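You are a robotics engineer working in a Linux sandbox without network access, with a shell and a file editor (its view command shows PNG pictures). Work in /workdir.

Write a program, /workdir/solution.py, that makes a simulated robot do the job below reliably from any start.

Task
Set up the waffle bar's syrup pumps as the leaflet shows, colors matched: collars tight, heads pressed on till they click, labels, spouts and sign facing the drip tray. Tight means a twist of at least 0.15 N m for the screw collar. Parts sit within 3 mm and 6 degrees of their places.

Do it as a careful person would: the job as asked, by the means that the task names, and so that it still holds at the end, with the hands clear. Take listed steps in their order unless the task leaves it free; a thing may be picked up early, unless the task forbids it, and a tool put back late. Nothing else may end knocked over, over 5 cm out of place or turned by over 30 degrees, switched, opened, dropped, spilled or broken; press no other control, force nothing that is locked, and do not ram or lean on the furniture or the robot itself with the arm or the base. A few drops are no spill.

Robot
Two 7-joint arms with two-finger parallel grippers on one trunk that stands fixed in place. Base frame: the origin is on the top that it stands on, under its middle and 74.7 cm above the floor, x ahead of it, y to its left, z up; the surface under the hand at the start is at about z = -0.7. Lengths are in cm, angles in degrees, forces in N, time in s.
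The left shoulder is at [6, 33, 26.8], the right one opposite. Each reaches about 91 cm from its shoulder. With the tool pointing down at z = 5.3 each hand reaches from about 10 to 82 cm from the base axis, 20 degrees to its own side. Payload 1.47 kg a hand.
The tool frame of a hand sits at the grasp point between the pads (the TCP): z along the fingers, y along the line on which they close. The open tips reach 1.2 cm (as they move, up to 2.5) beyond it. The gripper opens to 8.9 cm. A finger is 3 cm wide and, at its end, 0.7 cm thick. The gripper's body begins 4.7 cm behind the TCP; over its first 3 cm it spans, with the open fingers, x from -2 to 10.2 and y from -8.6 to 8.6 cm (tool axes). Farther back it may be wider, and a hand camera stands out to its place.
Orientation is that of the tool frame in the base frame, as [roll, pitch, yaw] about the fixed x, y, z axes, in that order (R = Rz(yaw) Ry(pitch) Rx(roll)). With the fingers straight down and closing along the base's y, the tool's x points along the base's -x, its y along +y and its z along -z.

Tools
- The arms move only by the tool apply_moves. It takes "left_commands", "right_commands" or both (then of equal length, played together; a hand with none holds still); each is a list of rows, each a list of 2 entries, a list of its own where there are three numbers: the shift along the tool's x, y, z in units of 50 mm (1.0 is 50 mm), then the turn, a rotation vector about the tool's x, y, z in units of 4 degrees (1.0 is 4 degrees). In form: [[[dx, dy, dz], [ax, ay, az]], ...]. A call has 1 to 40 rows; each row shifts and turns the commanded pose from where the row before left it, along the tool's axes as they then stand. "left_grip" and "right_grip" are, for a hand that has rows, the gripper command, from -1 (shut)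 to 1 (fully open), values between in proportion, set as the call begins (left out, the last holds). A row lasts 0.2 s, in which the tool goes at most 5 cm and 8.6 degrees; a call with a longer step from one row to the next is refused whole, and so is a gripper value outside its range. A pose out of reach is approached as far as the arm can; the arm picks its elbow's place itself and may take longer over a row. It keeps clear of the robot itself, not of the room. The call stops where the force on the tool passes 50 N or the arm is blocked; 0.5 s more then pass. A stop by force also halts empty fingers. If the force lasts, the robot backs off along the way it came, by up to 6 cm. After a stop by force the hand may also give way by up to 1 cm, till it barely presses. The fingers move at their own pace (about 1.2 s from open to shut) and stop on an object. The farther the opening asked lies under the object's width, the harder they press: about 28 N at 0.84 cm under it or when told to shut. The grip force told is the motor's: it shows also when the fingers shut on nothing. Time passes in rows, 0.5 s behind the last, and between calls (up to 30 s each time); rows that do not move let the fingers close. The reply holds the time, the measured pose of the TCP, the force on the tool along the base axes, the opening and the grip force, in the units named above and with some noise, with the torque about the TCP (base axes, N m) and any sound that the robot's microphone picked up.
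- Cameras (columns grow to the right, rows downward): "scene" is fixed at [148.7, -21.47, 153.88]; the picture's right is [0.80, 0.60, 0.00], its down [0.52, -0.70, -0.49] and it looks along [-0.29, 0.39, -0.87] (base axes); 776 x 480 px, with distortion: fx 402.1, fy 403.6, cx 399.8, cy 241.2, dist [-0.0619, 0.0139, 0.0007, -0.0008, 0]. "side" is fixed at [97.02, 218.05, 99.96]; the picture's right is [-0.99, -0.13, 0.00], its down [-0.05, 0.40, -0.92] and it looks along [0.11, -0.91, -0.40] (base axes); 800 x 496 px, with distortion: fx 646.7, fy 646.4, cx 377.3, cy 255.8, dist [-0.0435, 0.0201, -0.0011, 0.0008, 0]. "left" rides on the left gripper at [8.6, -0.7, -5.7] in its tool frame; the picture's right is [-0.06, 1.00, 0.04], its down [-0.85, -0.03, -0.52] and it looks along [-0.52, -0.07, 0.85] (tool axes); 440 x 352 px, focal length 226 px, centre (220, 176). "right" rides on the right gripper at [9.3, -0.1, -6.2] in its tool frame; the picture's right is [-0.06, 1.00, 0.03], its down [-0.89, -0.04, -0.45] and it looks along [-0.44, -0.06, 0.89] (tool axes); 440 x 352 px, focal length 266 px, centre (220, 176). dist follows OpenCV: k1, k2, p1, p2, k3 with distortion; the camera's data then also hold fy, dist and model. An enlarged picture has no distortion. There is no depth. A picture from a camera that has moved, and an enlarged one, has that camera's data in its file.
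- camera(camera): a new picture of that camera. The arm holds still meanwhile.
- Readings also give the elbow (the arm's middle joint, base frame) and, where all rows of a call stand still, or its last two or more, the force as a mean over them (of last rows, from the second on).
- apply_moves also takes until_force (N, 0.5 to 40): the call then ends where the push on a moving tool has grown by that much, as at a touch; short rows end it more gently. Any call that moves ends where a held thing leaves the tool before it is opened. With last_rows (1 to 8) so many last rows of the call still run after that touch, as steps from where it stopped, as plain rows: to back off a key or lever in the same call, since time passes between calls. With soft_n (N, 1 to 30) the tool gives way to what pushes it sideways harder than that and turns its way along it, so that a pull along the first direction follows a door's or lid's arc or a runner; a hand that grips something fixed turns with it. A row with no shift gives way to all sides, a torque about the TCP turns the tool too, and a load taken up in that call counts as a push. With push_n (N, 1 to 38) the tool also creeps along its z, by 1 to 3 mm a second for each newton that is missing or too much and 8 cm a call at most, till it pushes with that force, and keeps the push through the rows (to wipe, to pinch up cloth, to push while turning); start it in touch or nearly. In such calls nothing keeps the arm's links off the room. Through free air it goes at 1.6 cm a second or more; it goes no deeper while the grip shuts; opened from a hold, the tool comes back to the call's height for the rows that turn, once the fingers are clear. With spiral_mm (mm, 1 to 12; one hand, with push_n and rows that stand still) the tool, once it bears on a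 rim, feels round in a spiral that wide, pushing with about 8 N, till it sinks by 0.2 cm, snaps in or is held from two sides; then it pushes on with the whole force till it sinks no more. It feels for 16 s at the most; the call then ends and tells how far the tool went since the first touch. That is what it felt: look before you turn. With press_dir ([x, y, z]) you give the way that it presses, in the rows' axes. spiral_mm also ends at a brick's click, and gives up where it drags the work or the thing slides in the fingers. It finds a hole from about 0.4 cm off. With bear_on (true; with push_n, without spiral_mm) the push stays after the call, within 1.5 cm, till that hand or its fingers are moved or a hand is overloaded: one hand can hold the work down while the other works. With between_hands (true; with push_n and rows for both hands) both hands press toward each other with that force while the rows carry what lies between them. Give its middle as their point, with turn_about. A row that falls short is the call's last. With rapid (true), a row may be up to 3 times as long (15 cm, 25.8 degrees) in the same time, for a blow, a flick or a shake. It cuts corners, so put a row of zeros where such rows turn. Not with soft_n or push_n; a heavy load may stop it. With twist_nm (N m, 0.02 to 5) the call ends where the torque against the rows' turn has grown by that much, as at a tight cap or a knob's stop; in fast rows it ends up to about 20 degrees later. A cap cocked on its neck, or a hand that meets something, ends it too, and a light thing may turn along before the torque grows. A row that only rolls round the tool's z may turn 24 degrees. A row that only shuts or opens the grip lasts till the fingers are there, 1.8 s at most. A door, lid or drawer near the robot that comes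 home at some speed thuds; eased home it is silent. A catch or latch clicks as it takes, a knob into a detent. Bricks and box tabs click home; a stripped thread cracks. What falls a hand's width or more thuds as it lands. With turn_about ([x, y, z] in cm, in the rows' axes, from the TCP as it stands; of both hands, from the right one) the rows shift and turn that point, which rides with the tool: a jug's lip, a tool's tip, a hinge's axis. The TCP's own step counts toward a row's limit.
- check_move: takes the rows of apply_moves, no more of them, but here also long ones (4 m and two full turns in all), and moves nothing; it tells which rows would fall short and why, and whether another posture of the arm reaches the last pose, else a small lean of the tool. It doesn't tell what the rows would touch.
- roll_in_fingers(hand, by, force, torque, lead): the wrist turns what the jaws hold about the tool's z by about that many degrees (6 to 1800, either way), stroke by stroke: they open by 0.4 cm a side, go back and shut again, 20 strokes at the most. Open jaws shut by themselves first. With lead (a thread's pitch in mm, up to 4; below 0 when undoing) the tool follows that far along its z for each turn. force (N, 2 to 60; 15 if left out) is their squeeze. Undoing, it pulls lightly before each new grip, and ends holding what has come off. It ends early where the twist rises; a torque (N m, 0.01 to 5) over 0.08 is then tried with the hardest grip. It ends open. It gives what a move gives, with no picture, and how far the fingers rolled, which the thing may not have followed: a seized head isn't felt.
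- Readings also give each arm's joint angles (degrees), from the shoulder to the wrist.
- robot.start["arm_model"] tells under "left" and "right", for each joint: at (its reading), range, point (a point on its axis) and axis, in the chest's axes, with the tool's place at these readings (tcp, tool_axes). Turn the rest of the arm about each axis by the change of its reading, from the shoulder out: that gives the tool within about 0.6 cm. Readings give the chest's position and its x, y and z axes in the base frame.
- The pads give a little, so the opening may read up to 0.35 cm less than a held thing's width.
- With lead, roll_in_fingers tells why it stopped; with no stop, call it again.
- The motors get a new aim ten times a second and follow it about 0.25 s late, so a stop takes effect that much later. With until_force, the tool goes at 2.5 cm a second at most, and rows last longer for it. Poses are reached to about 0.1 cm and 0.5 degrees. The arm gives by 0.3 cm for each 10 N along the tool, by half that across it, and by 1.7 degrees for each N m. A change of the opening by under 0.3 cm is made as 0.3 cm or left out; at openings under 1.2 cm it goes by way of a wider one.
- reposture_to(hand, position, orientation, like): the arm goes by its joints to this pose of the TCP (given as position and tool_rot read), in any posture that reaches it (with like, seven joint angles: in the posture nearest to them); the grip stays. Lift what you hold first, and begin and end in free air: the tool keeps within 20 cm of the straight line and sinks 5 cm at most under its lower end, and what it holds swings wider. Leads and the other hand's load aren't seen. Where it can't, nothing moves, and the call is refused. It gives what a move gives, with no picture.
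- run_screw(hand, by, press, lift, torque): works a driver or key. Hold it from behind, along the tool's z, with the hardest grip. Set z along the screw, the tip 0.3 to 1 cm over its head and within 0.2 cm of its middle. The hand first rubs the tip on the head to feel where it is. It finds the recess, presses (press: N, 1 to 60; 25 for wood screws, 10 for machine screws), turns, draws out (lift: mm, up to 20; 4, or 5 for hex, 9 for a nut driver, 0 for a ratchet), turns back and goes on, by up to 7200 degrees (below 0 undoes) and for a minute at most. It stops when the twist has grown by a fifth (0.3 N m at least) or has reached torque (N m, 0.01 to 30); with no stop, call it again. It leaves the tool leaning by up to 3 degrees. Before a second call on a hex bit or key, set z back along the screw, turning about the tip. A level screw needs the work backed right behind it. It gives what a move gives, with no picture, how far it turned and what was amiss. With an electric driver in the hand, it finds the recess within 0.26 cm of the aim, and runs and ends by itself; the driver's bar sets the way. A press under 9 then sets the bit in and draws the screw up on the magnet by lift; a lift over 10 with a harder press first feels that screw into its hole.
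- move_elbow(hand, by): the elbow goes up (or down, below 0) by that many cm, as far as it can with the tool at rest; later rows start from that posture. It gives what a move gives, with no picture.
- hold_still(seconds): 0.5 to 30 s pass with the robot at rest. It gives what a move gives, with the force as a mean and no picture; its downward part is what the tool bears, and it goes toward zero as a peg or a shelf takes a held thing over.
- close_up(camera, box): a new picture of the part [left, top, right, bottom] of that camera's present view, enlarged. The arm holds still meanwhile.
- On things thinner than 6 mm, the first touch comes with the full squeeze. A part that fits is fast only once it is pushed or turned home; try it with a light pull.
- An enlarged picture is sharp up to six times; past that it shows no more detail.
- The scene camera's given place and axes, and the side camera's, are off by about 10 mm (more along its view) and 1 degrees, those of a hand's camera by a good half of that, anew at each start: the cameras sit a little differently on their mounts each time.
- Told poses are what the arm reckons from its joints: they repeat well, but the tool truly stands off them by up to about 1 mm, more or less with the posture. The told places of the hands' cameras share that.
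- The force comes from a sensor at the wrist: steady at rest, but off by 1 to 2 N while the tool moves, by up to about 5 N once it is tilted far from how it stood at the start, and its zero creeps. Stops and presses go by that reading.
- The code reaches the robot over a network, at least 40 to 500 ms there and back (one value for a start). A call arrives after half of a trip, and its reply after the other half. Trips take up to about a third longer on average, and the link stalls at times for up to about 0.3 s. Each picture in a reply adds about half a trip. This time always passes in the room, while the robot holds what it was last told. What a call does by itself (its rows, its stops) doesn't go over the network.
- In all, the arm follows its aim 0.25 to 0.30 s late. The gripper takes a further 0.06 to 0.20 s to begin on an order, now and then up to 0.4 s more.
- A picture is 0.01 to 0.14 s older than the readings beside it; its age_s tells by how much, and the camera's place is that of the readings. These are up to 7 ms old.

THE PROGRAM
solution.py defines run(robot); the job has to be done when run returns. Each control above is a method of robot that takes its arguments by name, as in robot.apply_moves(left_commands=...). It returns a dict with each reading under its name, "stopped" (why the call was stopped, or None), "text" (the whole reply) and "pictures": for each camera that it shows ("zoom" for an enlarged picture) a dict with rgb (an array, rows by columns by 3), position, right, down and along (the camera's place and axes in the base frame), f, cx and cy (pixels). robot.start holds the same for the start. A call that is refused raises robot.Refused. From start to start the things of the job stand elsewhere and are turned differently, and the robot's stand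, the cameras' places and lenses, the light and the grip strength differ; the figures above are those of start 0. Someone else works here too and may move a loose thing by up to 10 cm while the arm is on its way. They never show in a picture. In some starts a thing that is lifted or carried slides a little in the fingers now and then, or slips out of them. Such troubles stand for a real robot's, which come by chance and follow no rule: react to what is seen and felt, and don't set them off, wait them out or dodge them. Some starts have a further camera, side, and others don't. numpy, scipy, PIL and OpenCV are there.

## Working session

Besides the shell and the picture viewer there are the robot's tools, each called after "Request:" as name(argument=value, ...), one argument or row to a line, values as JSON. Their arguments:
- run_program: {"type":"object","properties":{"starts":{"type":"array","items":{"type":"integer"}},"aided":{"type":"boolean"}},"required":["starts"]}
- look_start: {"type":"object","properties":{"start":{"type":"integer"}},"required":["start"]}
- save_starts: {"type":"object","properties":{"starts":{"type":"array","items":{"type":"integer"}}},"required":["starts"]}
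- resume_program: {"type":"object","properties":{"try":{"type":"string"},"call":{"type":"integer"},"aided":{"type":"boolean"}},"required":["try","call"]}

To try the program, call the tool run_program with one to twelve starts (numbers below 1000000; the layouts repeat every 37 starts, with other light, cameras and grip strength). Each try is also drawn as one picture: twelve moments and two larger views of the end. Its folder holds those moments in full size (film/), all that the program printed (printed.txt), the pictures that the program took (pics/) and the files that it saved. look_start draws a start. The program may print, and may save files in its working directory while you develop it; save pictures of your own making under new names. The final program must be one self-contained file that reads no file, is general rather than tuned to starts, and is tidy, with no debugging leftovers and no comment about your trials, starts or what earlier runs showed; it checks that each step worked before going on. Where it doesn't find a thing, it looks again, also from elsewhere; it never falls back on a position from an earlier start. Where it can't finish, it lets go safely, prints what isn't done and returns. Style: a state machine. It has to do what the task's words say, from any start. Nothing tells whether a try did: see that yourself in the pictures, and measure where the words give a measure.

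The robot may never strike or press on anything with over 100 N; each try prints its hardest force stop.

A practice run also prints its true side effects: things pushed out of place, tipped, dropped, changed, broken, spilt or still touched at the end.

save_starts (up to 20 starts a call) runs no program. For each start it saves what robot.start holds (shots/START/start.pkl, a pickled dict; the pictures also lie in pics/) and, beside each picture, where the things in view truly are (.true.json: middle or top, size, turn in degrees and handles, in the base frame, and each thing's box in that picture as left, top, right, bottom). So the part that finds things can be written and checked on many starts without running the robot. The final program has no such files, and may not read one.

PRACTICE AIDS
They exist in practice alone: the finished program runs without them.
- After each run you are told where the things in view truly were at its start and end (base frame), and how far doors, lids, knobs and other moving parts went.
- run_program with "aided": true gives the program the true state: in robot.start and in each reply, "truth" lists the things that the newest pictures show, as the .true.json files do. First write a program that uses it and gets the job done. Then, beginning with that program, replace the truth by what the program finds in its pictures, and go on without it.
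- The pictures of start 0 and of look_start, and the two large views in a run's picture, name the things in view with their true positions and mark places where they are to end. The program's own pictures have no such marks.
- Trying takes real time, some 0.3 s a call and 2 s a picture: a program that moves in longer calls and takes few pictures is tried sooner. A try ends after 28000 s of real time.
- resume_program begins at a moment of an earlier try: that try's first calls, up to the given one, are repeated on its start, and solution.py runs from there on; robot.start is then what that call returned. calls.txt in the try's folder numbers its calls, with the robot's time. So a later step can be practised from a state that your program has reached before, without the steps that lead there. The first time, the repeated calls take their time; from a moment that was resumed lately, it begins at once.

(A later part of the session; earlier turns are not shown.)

View /workdir/tmp/m.png

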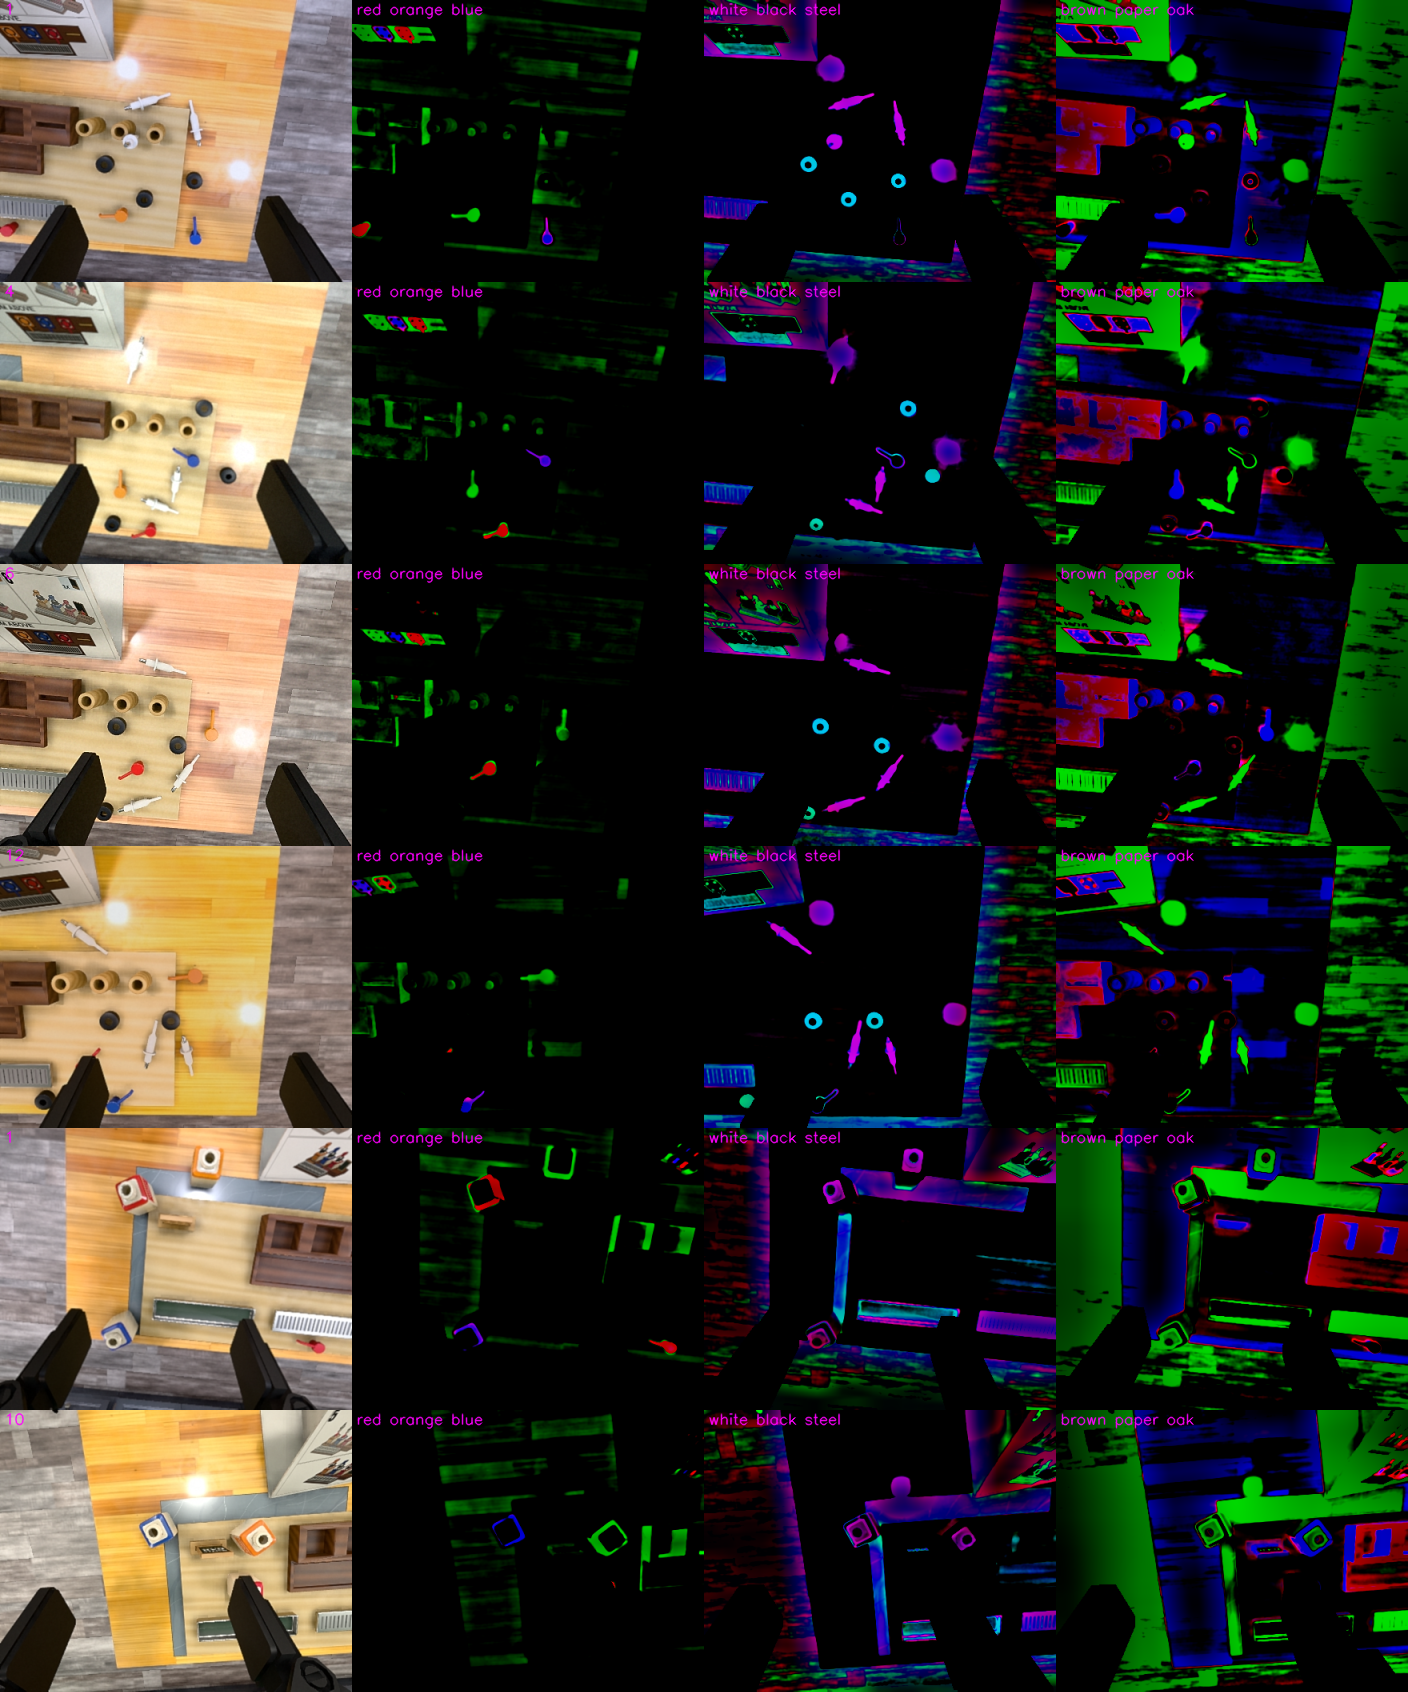

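```bash
cd /workdir; ls; ls src dev; cat src/p1_base.py src/p2_shapes.py
```

```text
dev
pics
runs
shots
solution.py
src
start0
tmp
dev:
__pycache__
aid.py
ba0.py
core.py
data.py
e1.py
e2.py
e3.py
e4.py
e5.py
e6.py
exp.py
lib0.py
mont.py
ortho.py
show.py
t_aff.py
t_cal.py
t_close.py
t_col.py
t_col2.py
t_fing.py
t_fix.py
t_leaf.py
t_parts.py
t_tune.py
tmp_survey.py
truth.py

src:
p1_base.py
p2_shapes.py
p3_arm.py
p4_sight.py
"""Set up the waffle bar's syrup pumps.

Lengths are in cm, angles in degrees, forces in N; a pose is a 4 x 4 matrix in the base frame.
"""
import functools
import itertools

import cv2
import numpy as np
from scipy.spatial import ConvexHull
from scipy.spatial.transform import Rotation

X, Y, Z = np.eye(3)


class Trouble(Exception):
    """A step did not work out."""


# ------------------------------------------------------------------ poses

def unit(v):
    return v / np.maximum(np.linalg.norm(v, axis=-1, keepdims=True), 1e-9)


def shift(x=0.0, y=0.0, z=0.0):
    T = np.eye(4)
    T[:3, 3] = x, y, z
    return T


def turn(vector):
    """The pose turned by a rotation vector in degrees."""
    T = np.eye(4)
    T[:3, :3] = cv2.Rodrigues(np.radians(np.asarray(vector, float)))[0]
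    return T


def frame(origin, x, z):
    """The pose with this origin and z axis whose x axis lies nearest to x."""
    T = shift(*origin)
    z = unit(np.asarray(z, float))
    y = unit(np.cross(z, x))
    T[:3, :3] = np.column_stack([np.cross(y, z), y, z])
    return T


def placed(T, origin):
    """T's orientation at another origin."""
    T = T.copy()
    T[:3, 3] = origin
    return T


def inverse(T):
    return placed(placed(T, 0).T, -T[:3, 3] @ T[:3, :3])


def carry(T, points):
    return points @ T[:3, :3].T + T[:3, 3]


def turn_between(A, B):
    """The rotation vector from A to B in A's axes."""
    return Rotation.from_matrix(A[:3, :3].T @ B[:3, :3]).as_rotvec(degrees=True)


def gap(A, B):
    """Distance and angle between two poses."""
    return np.linalg.norm(A[:3, 3] - B[:3, 3]), np.linalg.norm(turn_between(A, B))


def angle(a, b):
    return np.degrees(np.arccos(np.clip(np.sum(unit(a) * unit(b), axis=-1), -1, 1)))


def blend(A, B, share):
    return placed(A @ turn(turn_between(A, B) * share), A[:3, 3] + (B[:3, 3] - A[:3, 3]) * share)


DOWN = frame((0, 0, 0), -X, -Z)


# ------------------------------------------------------------------ shapes

def box(x, y, z):
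    return np.array(list(itertools.product(x, y, z)), float)


def lathe(*rings, sides=24):
    """The corners of a round body; each ring is a radius and a height."""
    a = np.arange(sides) * 2 * np.pi / sides
    return np.vstack([np.column_stack([r * np.cos(a), r * np.sin(a), np.full(sides, z)]) for r, z in rings])


def loop(x, y, z, rounding=0.0):
    """A level rectangle with these half sides and its corners rounded."""
    a = np.radians([0, 30, 60, 90] if rounding else [0])
    quarter = np.column_stack([x - rounding + rounding * np.cos(a), y - rounding + rounding * np.sin(a)])
    flat = np.vstack([quarter, quarter[::-1] * [-1, 1], -quarter, quarter[::-1] * [1, -1]])
    return np.column_stack([flat, np.full(len(flat), z)])


def rod(start, end, radius):
    start, end = np.array(start, float), np.array(end, float)
    return carry(frame(start, X, end - start), lathe((radius, 0), (radius, np.linalg.norm(end - start)), sides=12))


def dots(starts, ends, grain):
    """Evenly spread points on line segments, and the segment of each."""
    reached = np.concatenate([[0], np.cumsum(np.linalg.norm(ends - starts, axis=1))])
    at = np.interp(np.arange(grain / 2, reached[-1], grain), reached, np.arange(len(reached)))
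    which = at.astype(int)
    return starts[which] + (at - which)[:, None] * (ends - starts)[which], which


class Shape:
    """A union of convex solids, each given as (paint, corners), and closed lines drawn on them."""

    def __init__(self, solids, lines=(), grain=0.25):
        planes, edges, skin, paints = [], [], [], []
        for paint, corners in solids:
            hull = ConvexHull(corners)
            planes.append(np.unique(hull.equations.round(6), axis=0))
            normals = hull.equations[:, :3]
            for i, k in itertools.product(range(len(normals)), range(3)):
                j = hull.neighbors[i, k]
                if i < j and paint != "vague" and normals[i] @ normals[j] < 0.9999:
                    edges.append([*corners[np.delete(hull.simplices[i], k)], normals[i], normals[j]])
            skin.append(self.cover(corners[hull.simplices], 1.3 * grain))
            paints += [paint] * len(skin[-1])
        for line in lines:
            edges += [[a, b, Z, -Z] for a, b in zip(line, np.roll(line, 1, axis=0))]
        edges = np.array(edges)
        self.planes = np.vstack(planes)
        self.firsts = np.cumsum([0] + [len(p) for p in planes[:-1]])
        self.solids = [corners for _, corners in solids]
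        self.corners = np.vstack(self.solids)
        self.middle = (self.corners.min(0) + self.corners.max(0)) / 2
        self.radius = np.linalg.norm(self.corners - self.middle, axis=1).max()
        self.points, which = dots(edges[:, 0], edges[:, 1], grain)
        self.tangents, self.faces = unit(edges[which, 1] - edges[which, 0]), edges[which, 2:]
        self.sharp = angle(self.faces[:, 0], self.faces[:, 1]) > 35
        outer = self.distance(np.vstack(skin)) > -0.01
        self.skin, self.paints = np.vstack(skin)[outer], np.array(paints)[outer]

    @staticmethod
    def cover(triangles, grain):
        """Points about a grain apart on these triangles."""
        area = np.linalg.norm(np.cross(triangles[:, 1] - triangles[:, 0], triangles[:, 2] - triangles[:, 0]), axis=1)
        chance = np.random.default_rng(0)
        which = chance.choice(len(area), int(4 * area.sum() / grain ** 2) + 20, p=area / area.sum())
        points = np.einsum("nk,nkd->nd", chance.dirichlet([0.6] * 3, len(which)), triangles[which])
        points = np.vstack([triangles.reshape(-1, 3), points])
        return points[np.unique(np.floor(points / grain), axis=0, return_index=True)[1]]

    def distance(self, points):
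        """How far outside these points are, at least."""
        heights = self.planes[:, :3] @ points.T + self.planes[:, 3:]
        return np.maximum.reduceat(heights, self.firsts).min(0)

    def hides(self, points, eye, margin):
        """Which points the shape, grown by the margin, hides from the eye."""
        near = self.planes[:, :3] @ points.T + self.planes[:, 3:] - margin
        far = (self.planes[:, :3] @ eye + self.planes[:, 3] - margin)[:, None]
        crossing = near / (near - far + 1e-12)
        enter = np.maximum.reduceat(np.where(near > 0, np.where(far > 0, 2, crossing), 0), self.firsts)
        leave = np.minimum.reduceat(np.where((near < 0) & (far > 0), crossing, 1), self.firsts)
        return (enter < leave).any(0)


def reach_of_tips(width):
    """How far the fingertips stand beyond the TCP at this opening."""
    return np.sqrt(5.2 ** 2 - (width / 2 - 1) ** 2) - 2.8


@functools.lru_cache(maxsize=None)
def gripper(width, whole=True):
    """The fingers at this opening, in the tool frame; if whole, with the body and its camera."""
    tip, y = reach_of_tips(width), width / 2 + 0.06
    out, back = (np.interp(width, [0, 2, 4, 8.9], v) for v in ([5.1, 6.05, 6.85, 8.5], [-3.9, -4.3, -4.9, -6.9]))
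    solids = [("black", np.vstack([box((-1.5, 1.5), (y, y + 0.7), (tip - 3.9, tip - 0.15)),
                                   box((-1.35, 1.35), (y, y + 0.7), [tip])])),
              ("black", box((-0.8, 0.8), (y + 0.6, y + 1.27), (tip - 3.9, tip - 0.85))),
              ("vague", box((-1.4, 1.4), (y + 0.1, y + 1.6), (tip - 5.2, tip - 3.9))),
              ("vague", np.vstack([box((-0.7, 0.7), (y + 0.3, y + 1.7), [tip - 4.3]),
                                   box((-0.7, 0.7), [out], (back, back - 1)), box((-0.7, 0.7), (1, 5), [-9])]))]
    solids += [(paint, corners * [1, -1, 1]) for paint, corners in solids]
    if whole:
        solids += [("vague", np.vstack([box((-2.6, 2.6), (-5, 5), [-4.7]), box((-3.9, 3.9), (-5, 5), (-14, -20))])),
                   ("vague", box((6.9, 11.3), (-2.3, 2.3), (-10.3, -5.9))),
                   ("vague", np.vstack([box((7, 9), (-1, 1), [-8]), box((2, 4.5), (-1, 1), [-13])])),
                   ("vague", box((-5.8, -3), (-2.5, 2.5), (-12, -8.2)))]
    return Shape(solids, grain=1.0 if whole else 0.3)


POCKETS, SLOT, RECESS = (-8.5, 0.0, 8.5), (16.75, 0.0), (0.0, -7.92)
TUBES = [(x, 0.45, 0) for x in (24.5, 31.0, 37.5)]

CADDY = Shape([("brown", box((-13, 20.5), (-4, 4), (0, 3.8))), ("brown", box((-13, 13), (-11.7, -3.9), (0, 1.38)))],
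              [loop(2.82, 2.82, 3.8) + [x, 0, 0] for x in POCKETS]
              + [loop(2.9, 0.5, 3.8) + [*SLOT, 0], loop(12.15, 2.83, 1.38) + [*RECESS, 0]], grain=0.6)
BOARD = Shape([("wood", box((-38, 44), (-28, 6), (-0.8, 0)))], grain=1.0)
HOLDERS = Shape([("wood", lathe((1.65, 0), (1.65, 6.55)) + tube) for tube in TUBES]
                + [("wood", box((-35.4, -27.6), (-0.9, 2.0), (0, 1.65)))], grain=0.3)
LEAFLET = Shape([("white", np.vstack([box((-21, 21), (-9.65, 9.65), (0, 0.57)), box((-21, 21), (5.3, 6.3), [26.5])]))], grain=1.0)

TRAY = Shape([("vague", np.vstack([loop(12, 2.7, z, 0.4) for z in (0, 1.55)]))],
             [loop(12, 2.69, 1.56, 0.4), loop(11.73, 2.42, 1.56, 0.2)], grain=0.4)
GRATE = Shape([("vague", box((-12, 12), (-2.7, 2.7), (0.6, 1.34))), ("vague", box((-11.6, 11.6), (-2.3, 2.3), (0, 0.6)))],
              [loop(11.98, 2.66, 1.35)] + [loop(0.2, 1.7, 1.35, 0.19) + [x, 0, 0] for x in np.linspace(-11.05, 11.05, 23)], grain=0.4)
SIGN = Shape([("wood", box((-2.8, 2.8), (-0.4, 0.4), (0, 10)))], grain=0.3)
CROCK = Shape([("cream", np.vstack([loop(2.68, 2.68, z, 0.6) for z in (0, 6.6)])),
               ("colour", np.vstack([loop(2.68, 2.68, 6.6, 0.6), loop(2.68, 2.68, 6.75, 0.6), loop(1.98, 1.98, 7.42, 0.6)])),
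               ("cream", lathe((1.4, 7.42), (1.4, 9)))], [lathe((0.84, 9))], grain=0.3)
BARREL = Shape([("white", lathe((0.3, 0), (0.3, 2.75), sides=12)), ("white", lathe((0.3, 2.75), (0.8, 3.6), (0.8, 6.6))),
                ("white", lathe((1.35, 6.6), (1.35, 6.88))), ("white", lathe((0.7, 6.88), (0.7, 8.75))),
                ("steel", lathe((0.36, 8.75), (0.36, 10.2), sides=12))], grain=0.2)
COLLAR = Shape([("black", lathe((1.87, 0), (1.87, 1.56)))], [lathe((0.74, 1.56)), lathe((1.45, 0))], grain=0.2)
HEAD = Shape([("colour", lathe((0.9, 0), (0.9, 1.45))), ("colour", lathe((1.37, 1.45), (1.37, 2.45))),
              ("colour", rod((0, -1.2, 1.96), (0, -4.65, 1.96), 0.33)), ("colour", rod((0, -4.5, 1.96), (0, -5.1, 1.22), 0.32))],
             grain=0.2)
```

```bash
cd /workdir; cat src/p3_arm.py src/p4_sight.py
```

```text
# ------------------------------------------------------------------ arms

class Chain:
    """An arm's kinematics, for many postures at once."""

    def __init__(self, model, chest, chest_axes):
        axes = np.array(chest_axes)
        self.zero = np.array(model["at"])
        self.limits = np.array(model["range"])
        self.points = np.array(chest) + np.array(model["point"]) @ axes
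        self.axes = unit(np.array(model["axis"]) @ axes)
        tool = np.array(model["tool_axes"]) @ axes
        self.tool = frame(np.array(chest) + np.array(model["tcp"]) @ axes, tool[0], tool[2])

    def forward(self, joints):
        """Tool poses, and a point on each joint's axis with its direction."""
        R, p = np.tile(np.eye(3), (len(joints), 1, 1)), np.zeros((len(joints), 3))
        points, axes = [], []
        for k in range(7):
            points.append(R @ self.points[k] + p)
            axes.append(R @ self.axes[k])
            R = R @ Rotation.from_rotvec(np.outer(joints[:, k] - self.zero[k], self.axes[k]), degrees=True).as_matrix()
            p = points[-1] - R @ self.points[k]
        T = np.tile(np.eye(4), (len(joints), 1, 1))
        T[:, :3, :3], T[:, :3, 3] = R, p
        return T @ self.tool, np.stack(points, 1), np.stack(axes, 1)

    def solve(self, goals):
        """Elbow-up postures for these tool poses, which of them get there, and their joints' places."""
        goals = np.array(goals)
        out = goals[:, :3, 3] - 24.7 * goals[:, :3, 2] - self.points[0]
        rest = np.tile([0.0, 5, 0, 100, 0, 80, 0], (len(goals), 1))
        rest[:, 0] = np.degrees(np.arctan2(out[:, 1], out[:, 0])) * self.axes[0, 2]
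        joints = rest.copy()
        T, _, axes = self.forward(joints)
        seen = np.einsum("nji,nj->ni", T[:, :3, :3], goals[:, :3, 0])
        joints[:, 6] = np.degrees(np.arctan2(seen[:, 1], seen[:, 0])) * np.sum(axes[:, 6] * T[:, :3, 2], 1)
        for step in range(30):
            T, points, axes = self.forward(joints)
            twist = Rotation.from_matrix(goals[:, :3, :3] @ T[:, :3, :3].transpose(0, 2, 1)).as_rotvec()
            miss = np.hstack([goals[:, :3, 3] - T[:, :3, 3], 25 * twist])
            J = np.concatenate([np.cross(axes, T[:, None, :3, 3] - points), 25 * axes], 2)
            pull = np.radians(rest - joints) * np.array([0.2, 0, 0.2, 0, 0.1, 0, 0]) * (step < 20)
            wanted = miss - np.einsum("nkd,nk->nd", J, pull)
            move = pull + (J @ np.linalg.solve(J.transpose(0, 2, 1) @ J + 4 * np.eye(6), wanted[..., None]))[..., 0]
            joints += np.degrees(move / np.maximum(1, np.abs(move).max(1, keepdims=True) / 0.35))
            joints[:, :6] = np.clip(joints[:, :6], self.limits[:6, 0] + 6, self.limits[:6, 1] - 6)
            joints[:, 3] = np.maximum(joints[:, 3], 36)
        joints[:, 6] = (joints[:, 6] + 180) % 360 - 180
        return joints, np.linalg.norm(miss, axis=1) < 0.15, points


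# ------------------------------------------------------------------ pictures

class Thing:
    """Something on the table: its shape and where it is."""

    def __init__(self, name, shape, pose=None, colour=None):
        self.name, self.shape, self.pose, self.colour = name, shape, pose, colour

    @property
    def middle(self):
        return carry(self.pose, self.shape.middle)


class Lens:
    """How a hand camera truly sits against its told place, and its colour cast."""

    def __init__(self):
        self.offset, self.cast = np.eye(4), np.zeros(3, np.float32)


def ramp(value, none, full):
    return np.clip((value - none) / (full - none), 0, 1)


def paint_match(paint, logs):
    """How well colours, as logarithms, go with a paint."""
    warm, yellow, light = logs[..., 0] - logs[..., 1], logs[..., 1] - logs[..., 2], logs.mean(-1) - 5.24
    red, blue = ramp(warm - yellow, 0.15, 0.4), ramp(yellow, -0.1, -0.28)
    grey = ramp(yellow, 0.24, 0.13) * ramp(warm, 0.18, 0.1) * (1 - blue)
    return {"red": red, "blue": blue, "steel": grey,
            "orange": ramp(warm, 0.2, 0.4) * ramp(yellow, 0.2, 0.4) * (1 - red),
            "white": grey * ramp(light, -0.3, 0.0), "paper": grey * ramp(light, -0.5, -0.25),
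            "black": grey * ramp(light, -0.25, -0.55),
            "oak": ramp(warm, 0.14, 0.24) * ramp(yellow, 0.25, 0.35),
            "brown": ramp(warm, 0.1, 0.2) * ramp(light, -0.1, -0.3) * ramp(yellow, 0.5, 0.35) * (1 - red)}[paint]


def sample(image, pixels):
    """An image's values at these places, given as rows of pixels."""
    flat = np.clip(pixels.reshape(-1, 2) - 0.5, -5, 5000).astype(np.float32)
    padded = np.resize(flat, (len(flat) // 1000 + 1, 1000, 2))
    values = cv2.remap(image, padded, None, cv2.INTER_LINEAR)
    return values.reshape(-1, *image.shape[2:])[:len(flat)].reshape(*pixels.shape[:-1], *image.shape[2:])


class View:
    """A hand camera's picture and where it was taken from."""

    def __init__(self, picture, lens, tool, width):
        self.rgb, self.lens = np.ascontiguousarray(picture["rgb"]), lens
        self.told = frame(picture["position"], picture["right"], picture["along"])
        self.focus, self.centre = picture["f"], np.array([picture["cx"], picture["cy"]])
        self.fingers = Thing("fingers", gripper(round(max(width, 0.0), 1), False), tool)
        self.logs, self.maps = np.log(cv2.GaussianBlur(self.rgb.astype(np.float32), (0, 0), 0.9) + 25), {}
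        tones = self.logs @ np.float32([[0.25, 1, 0], [0.25, -1, 0.8], [0.25, 0, -0.8]])
        self.slopes = [cv2.Sobel(tones, cv2.CV_32F, *order, scale=1 / 8) for order in ((1, 0), (0, 1))]

    @property
    def pose(self):
        return self.told @ self.lens.offset

    def project(self, points):
        """Pixels and depths of these points."""
        seen = carry(inverse(self.pose), points)
        return self.centre + self.focus * seen[..., :2] / np.maximum(seen[..., 2:], 0.1), seen[..., 2]

    def frames(self, points, border=3):
        pixels, depth = self.project(points)
        return (depth > 1) & (pixels > border).all(-1) & (pixels < np.array(self.rgb.shape[1::-1]) - border).all(-1)

    def shows(self, points, things, margin=0.15):
        """Which points are in the picture and not behind the fingers or one of the things."""
        seen, eye = self.frames(points), self.pose[:3, 3]
        for thing in [self.fingers, *things]:
            rays, to_thing = points - eye, thing.middle - eye
            share = np.clip(rays @ to_thing / np.sum(rays * rays, -1), 0, 1)
            close = seen & (np.linalg.norm(rays * share[:, None] - to_thing, axis=1) < thing.shape.radius + 1)
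            if close.any():
                back = inverse(thing.pose)
                seen[close] = ~thing.shape.hides(carry(back, points[close]), carry(back, eye), margin)
        return seen

    def colours(self, points):
        return sample(self.logs, self.project(points)[0]) - self.lens.cast

    def contrast(self, paint):
        """A picture of how much a paint stands out from its surroundings, beside one of what the fingers leave free."""
        if paint not in self.maps:
            free = np.ones(self.logs.shape[:2], np.float32)
            for corners in self.fingers.shape.solids:
                pixels, depth = self.project(carry(self.fingers.pose, corners))
                if (depth > 1).sum() > 2:
                    cv2.fillConvexPoly(free, cv2.convexHull(pixels[depth > 1].astype(np.int32)), 0)
            free = cv2.erode(free, np.ones((9, 9)))
            match = paint_match(paint, self.logs - self.lens.cast) * free
            size = int({"brown": 20, "paper": 40, "steel": 12, "oak": 12}.get(paint, 6) * self.focus / self.pose[2, 3])
            around = cv2.blur(match, (size, size)) / (cv2.blur(free, (size, size)) + 0.01)
            self.maps[paint] = np.dstack([(match - around) * free, free])
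        return self.maps[paint]

    def outline(self, shape, pose, things):
        """Which of a shape's edge points this view should show."""
        eye = carry(inverse(pose), self.pose[:3, 3])
        facing = np.einsum("nkd,nd->nk", shape.faces, eye - shape.points) > 0
        which = np.flatnonzero(np.where(shape.sharp, facing.any(1), facing[:, 0] != facing[:, 1]))
        points = carry(pose, shape.points[which])
        which = which[self.frames(points) if shape is self.fingers.shape else self.shows(points, things)]
        return which[~shape.hides(shape.points[which], eye, -0.01)]

    def edges(self, points, tangents, reach):
        """Looks across the projected edges for edges in the picture, as far as the reach in cm.

        Gives for each point the directions in which a shift moves it across by a cm, as seen at its depth,
        and the places and strengths of the edges found.
        """
        pixels, depth = self.project(points)
        along = unit(self.project(points + 0.01 * tangents)[0] - pixels)
        across, scale = along[:, ::-1] * [1, -1], depth / self.focus
        count = int(np.clip(reach / scale.min(), 3, 40))
        steps = np.arange(-count - 1, count + 2)
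        right, down = (sample(slope, pixels[:, None] + steps[:, None] * across[:, None]) for slope in self.slopes)
        steep, askew = (np.linalg.norm(right * way[:, :1, None] + down * way[:, 1:, None], axis=2) for way in (across, along))
        before, here, after = steep[:, :-2], steep[:, 1:-1], steep[:, 2:]
        peak = (here > before) & (here >= after)
        places = steps[1:-1] + peak * 0.5 * (before - after) / np.minimum(before - 2 * here + after, -1e-9)
        clear = np.maximum(here - 2 * askew[:, 1:-1], 0) ** 2
        ways = np.column_stack([across, -np.sum(across * (pixels - self.centre), 1) / self.focus]) @ self.pose[:3, :3].T
        return ways, places * scale[:, None], peak * clear / (clear + 0.02 ** 2), scale


def nudge(step):
    return shift(*step[:3]) @ turn(np.degrees(step[3:]))


def fit(shape, pose, views, things=(), reach=0.8, slack=(1, 1, 1, 15, 15, 15), axes=np.eye(4), lenses=()):
    """Moves a shape until its edges lie on edges of the views; gives its pose and the share of edges that do.

    The slack is how far it may be off along and about the axes. The lenses given are adjusted with it.
    """
    doubt = np.concatenate([slack[:3], np.radians(slack[3:])] + [[1, 1, 1, 0.03, 0.03, 0.03]] * len(lenses))
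    total, share = np.zeros(len(doubt)), 0.0
    for blur in np.geomspace(reach / 2, 0.03, 4):
        pivot = placed(axes, carry(pose, shape.middle))
        found = []
        for view in views:
            for seen, at in [(shape, pose)] + [(view.fingers.shape, view.fingers.pose)] * bool(lenses):
                which = view.outline(seen, at, things)
                if len(which) > 5:
                    points = carry(at, seen.points[which])
                    ways, *edges = view.edges(points, seen.tangents[which] @ at[:3, :3].T, 2.5 * blur)
                    moved, looked = (np.hstack([ways @ about[:3, :3], np.cross(points - about[:3, 3], ways) @ about[:3, :3]])
                                     for about in (pivot, view.pose))
                    found.append((np.hstack([moved * (seen is shape)] + [-looked * (lens is view.lens) for lens in lenses]), *edges))
        if not found:
            return pose, 0.0
        step = np.zeros(len(doubt))
        for sharpen in np.geomspace(1, 0.5, 6):
            normal, pull, hits = np.diag(doubt ** -2), -total * doubt ** -2, []
            for J, places, strengths, scale in found:
                spread = np.maximum(blur * sharpen, 0.9 * scale)
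                votes = strengths * np.exp(-0.5 * ((places - (J @ step)[:, None]) / spread[:, None]) ** 2)
                weights = 0.2 / (votes.sum(1) + 0.15) / (spread ** 2 + 0.05 ** 2)
                normal = normal + J.T @ (J * (weights * votes.sum(1))[:, None])
                pull = pull + J.T @ (weights * np.sum(votes * places, 1))
                hits.append(votes.max(1))
            step = np.linalg.solve(normal, pull)
        total += step
        pose, share = pivot @ nudge(step[:6]) @ inverse(pivot) @ pose, np.concatenate(hits).mean()
        for k, lens in enumerate(lenses, 1):
            lens.offset = lens.offset @ nudge(step[6 * k:6 * k + 6])
    return pose, share


def likeness(views, paint, points):
    """How well a paint stands out at these points, over the views that show them."""
    sums = sum(sample(view.contrast(paint), view.project(points)[0]) for view in views)
    return sums[..., 0] / (sums[..., 1] + 0.5)


def candidates(kind, colour, views, low, high):
    """Poses within a box at which a kind of thing covers patches of its colours, the likeliest first."""
    chance = np.random.default_rng(len(views))
    paint = colour or kind.paint
    spots = kind.shape.skin[kind.shape.paints == kind.shape.paints[kind.shape.telling]]
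    spots = spots[chance.permutation(len(spots))[:60]]
    grid = np.stack(np.meshgrid(*map(np.arange, low, high, (0.6, 0.6, 1.0))), -1).reshape(-1, 3)
    views = [view for view in views if view.frames(grid[::37]).any()]
    heat = np.maximum(likeness(views, paint, grid), 0) ** 4 + 1e-12

    def score(turns, places):
        return likeness(views, paint, np.einsum("nij,kj->nki", turns, spots) + places[:, None]).mean(1)

    count = 3000
    rest = chance.choice(len(kind.rests), count, p=unit(0.5 ** np.arange(len(kind.rests))) ** 2)
    turns = (Rotation.from_euler("z", chance.uniform(0, 360, (count, 1)), degrees=True)
             * Rotation.from_rotvec(np.array(kind.rests, float)[rest], degrees=True)).as_matrix()
    places = grid[chance.choice(len(grid), count, p=heat / heat.sum())]
    places = places - np.einsum("nij,nj->ni", turns, spots[chance.integers(len(spots), size=count)])
    middles = places + turns @ kind.shape.middle
    seeds = []
    for i in np.argsort(-score(turns, places)):
        near = [k for k in seeds if np.linalg.norm(middles[k] - middles[i]) < 1.5 + kind.shape.radius / 2]
        if len(seeds) < 30 and len(near) < 6 and all(np.trace(turns[k].T @ turns[i]) < 2 for k in near):
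            seeds.append(i)
    turns, places, tries = turns[seeds], places[seeds], 30
    centre = spots.mean(0)
    for size in np.geomspace(1, 0.15, 7):
        steps = chance.normal(0, size, (len(seeds), tries, 6)) * (np.arange(tries) > 0)[:, None]
        twist = Rotation.from_rotvec(steps[..., 3:].reshape(-1, 3) * [kind.wobble, kind.wobble, 18], degrees=True).as_matrix()
        tried = twist @ np.repeat(turns, tries, 0)
        moved = np.repeat(places + turns @ centre, tries, 0) + 0.7 * steps[..., :3].reshape(-1, 3) - tried @ centre
        scores = score(tried, moved).reshape(-1, tries)
        best = scores.argmax(1) + tries * np.arange(len(seeds))
        turns, places, scores = tried[best], moved[best], scores.max(1)
    return [(scores[i], frame(places[i], turns[i, :, 0], turns[i, :, 2])) for i in np.argsort(-scores)]
```

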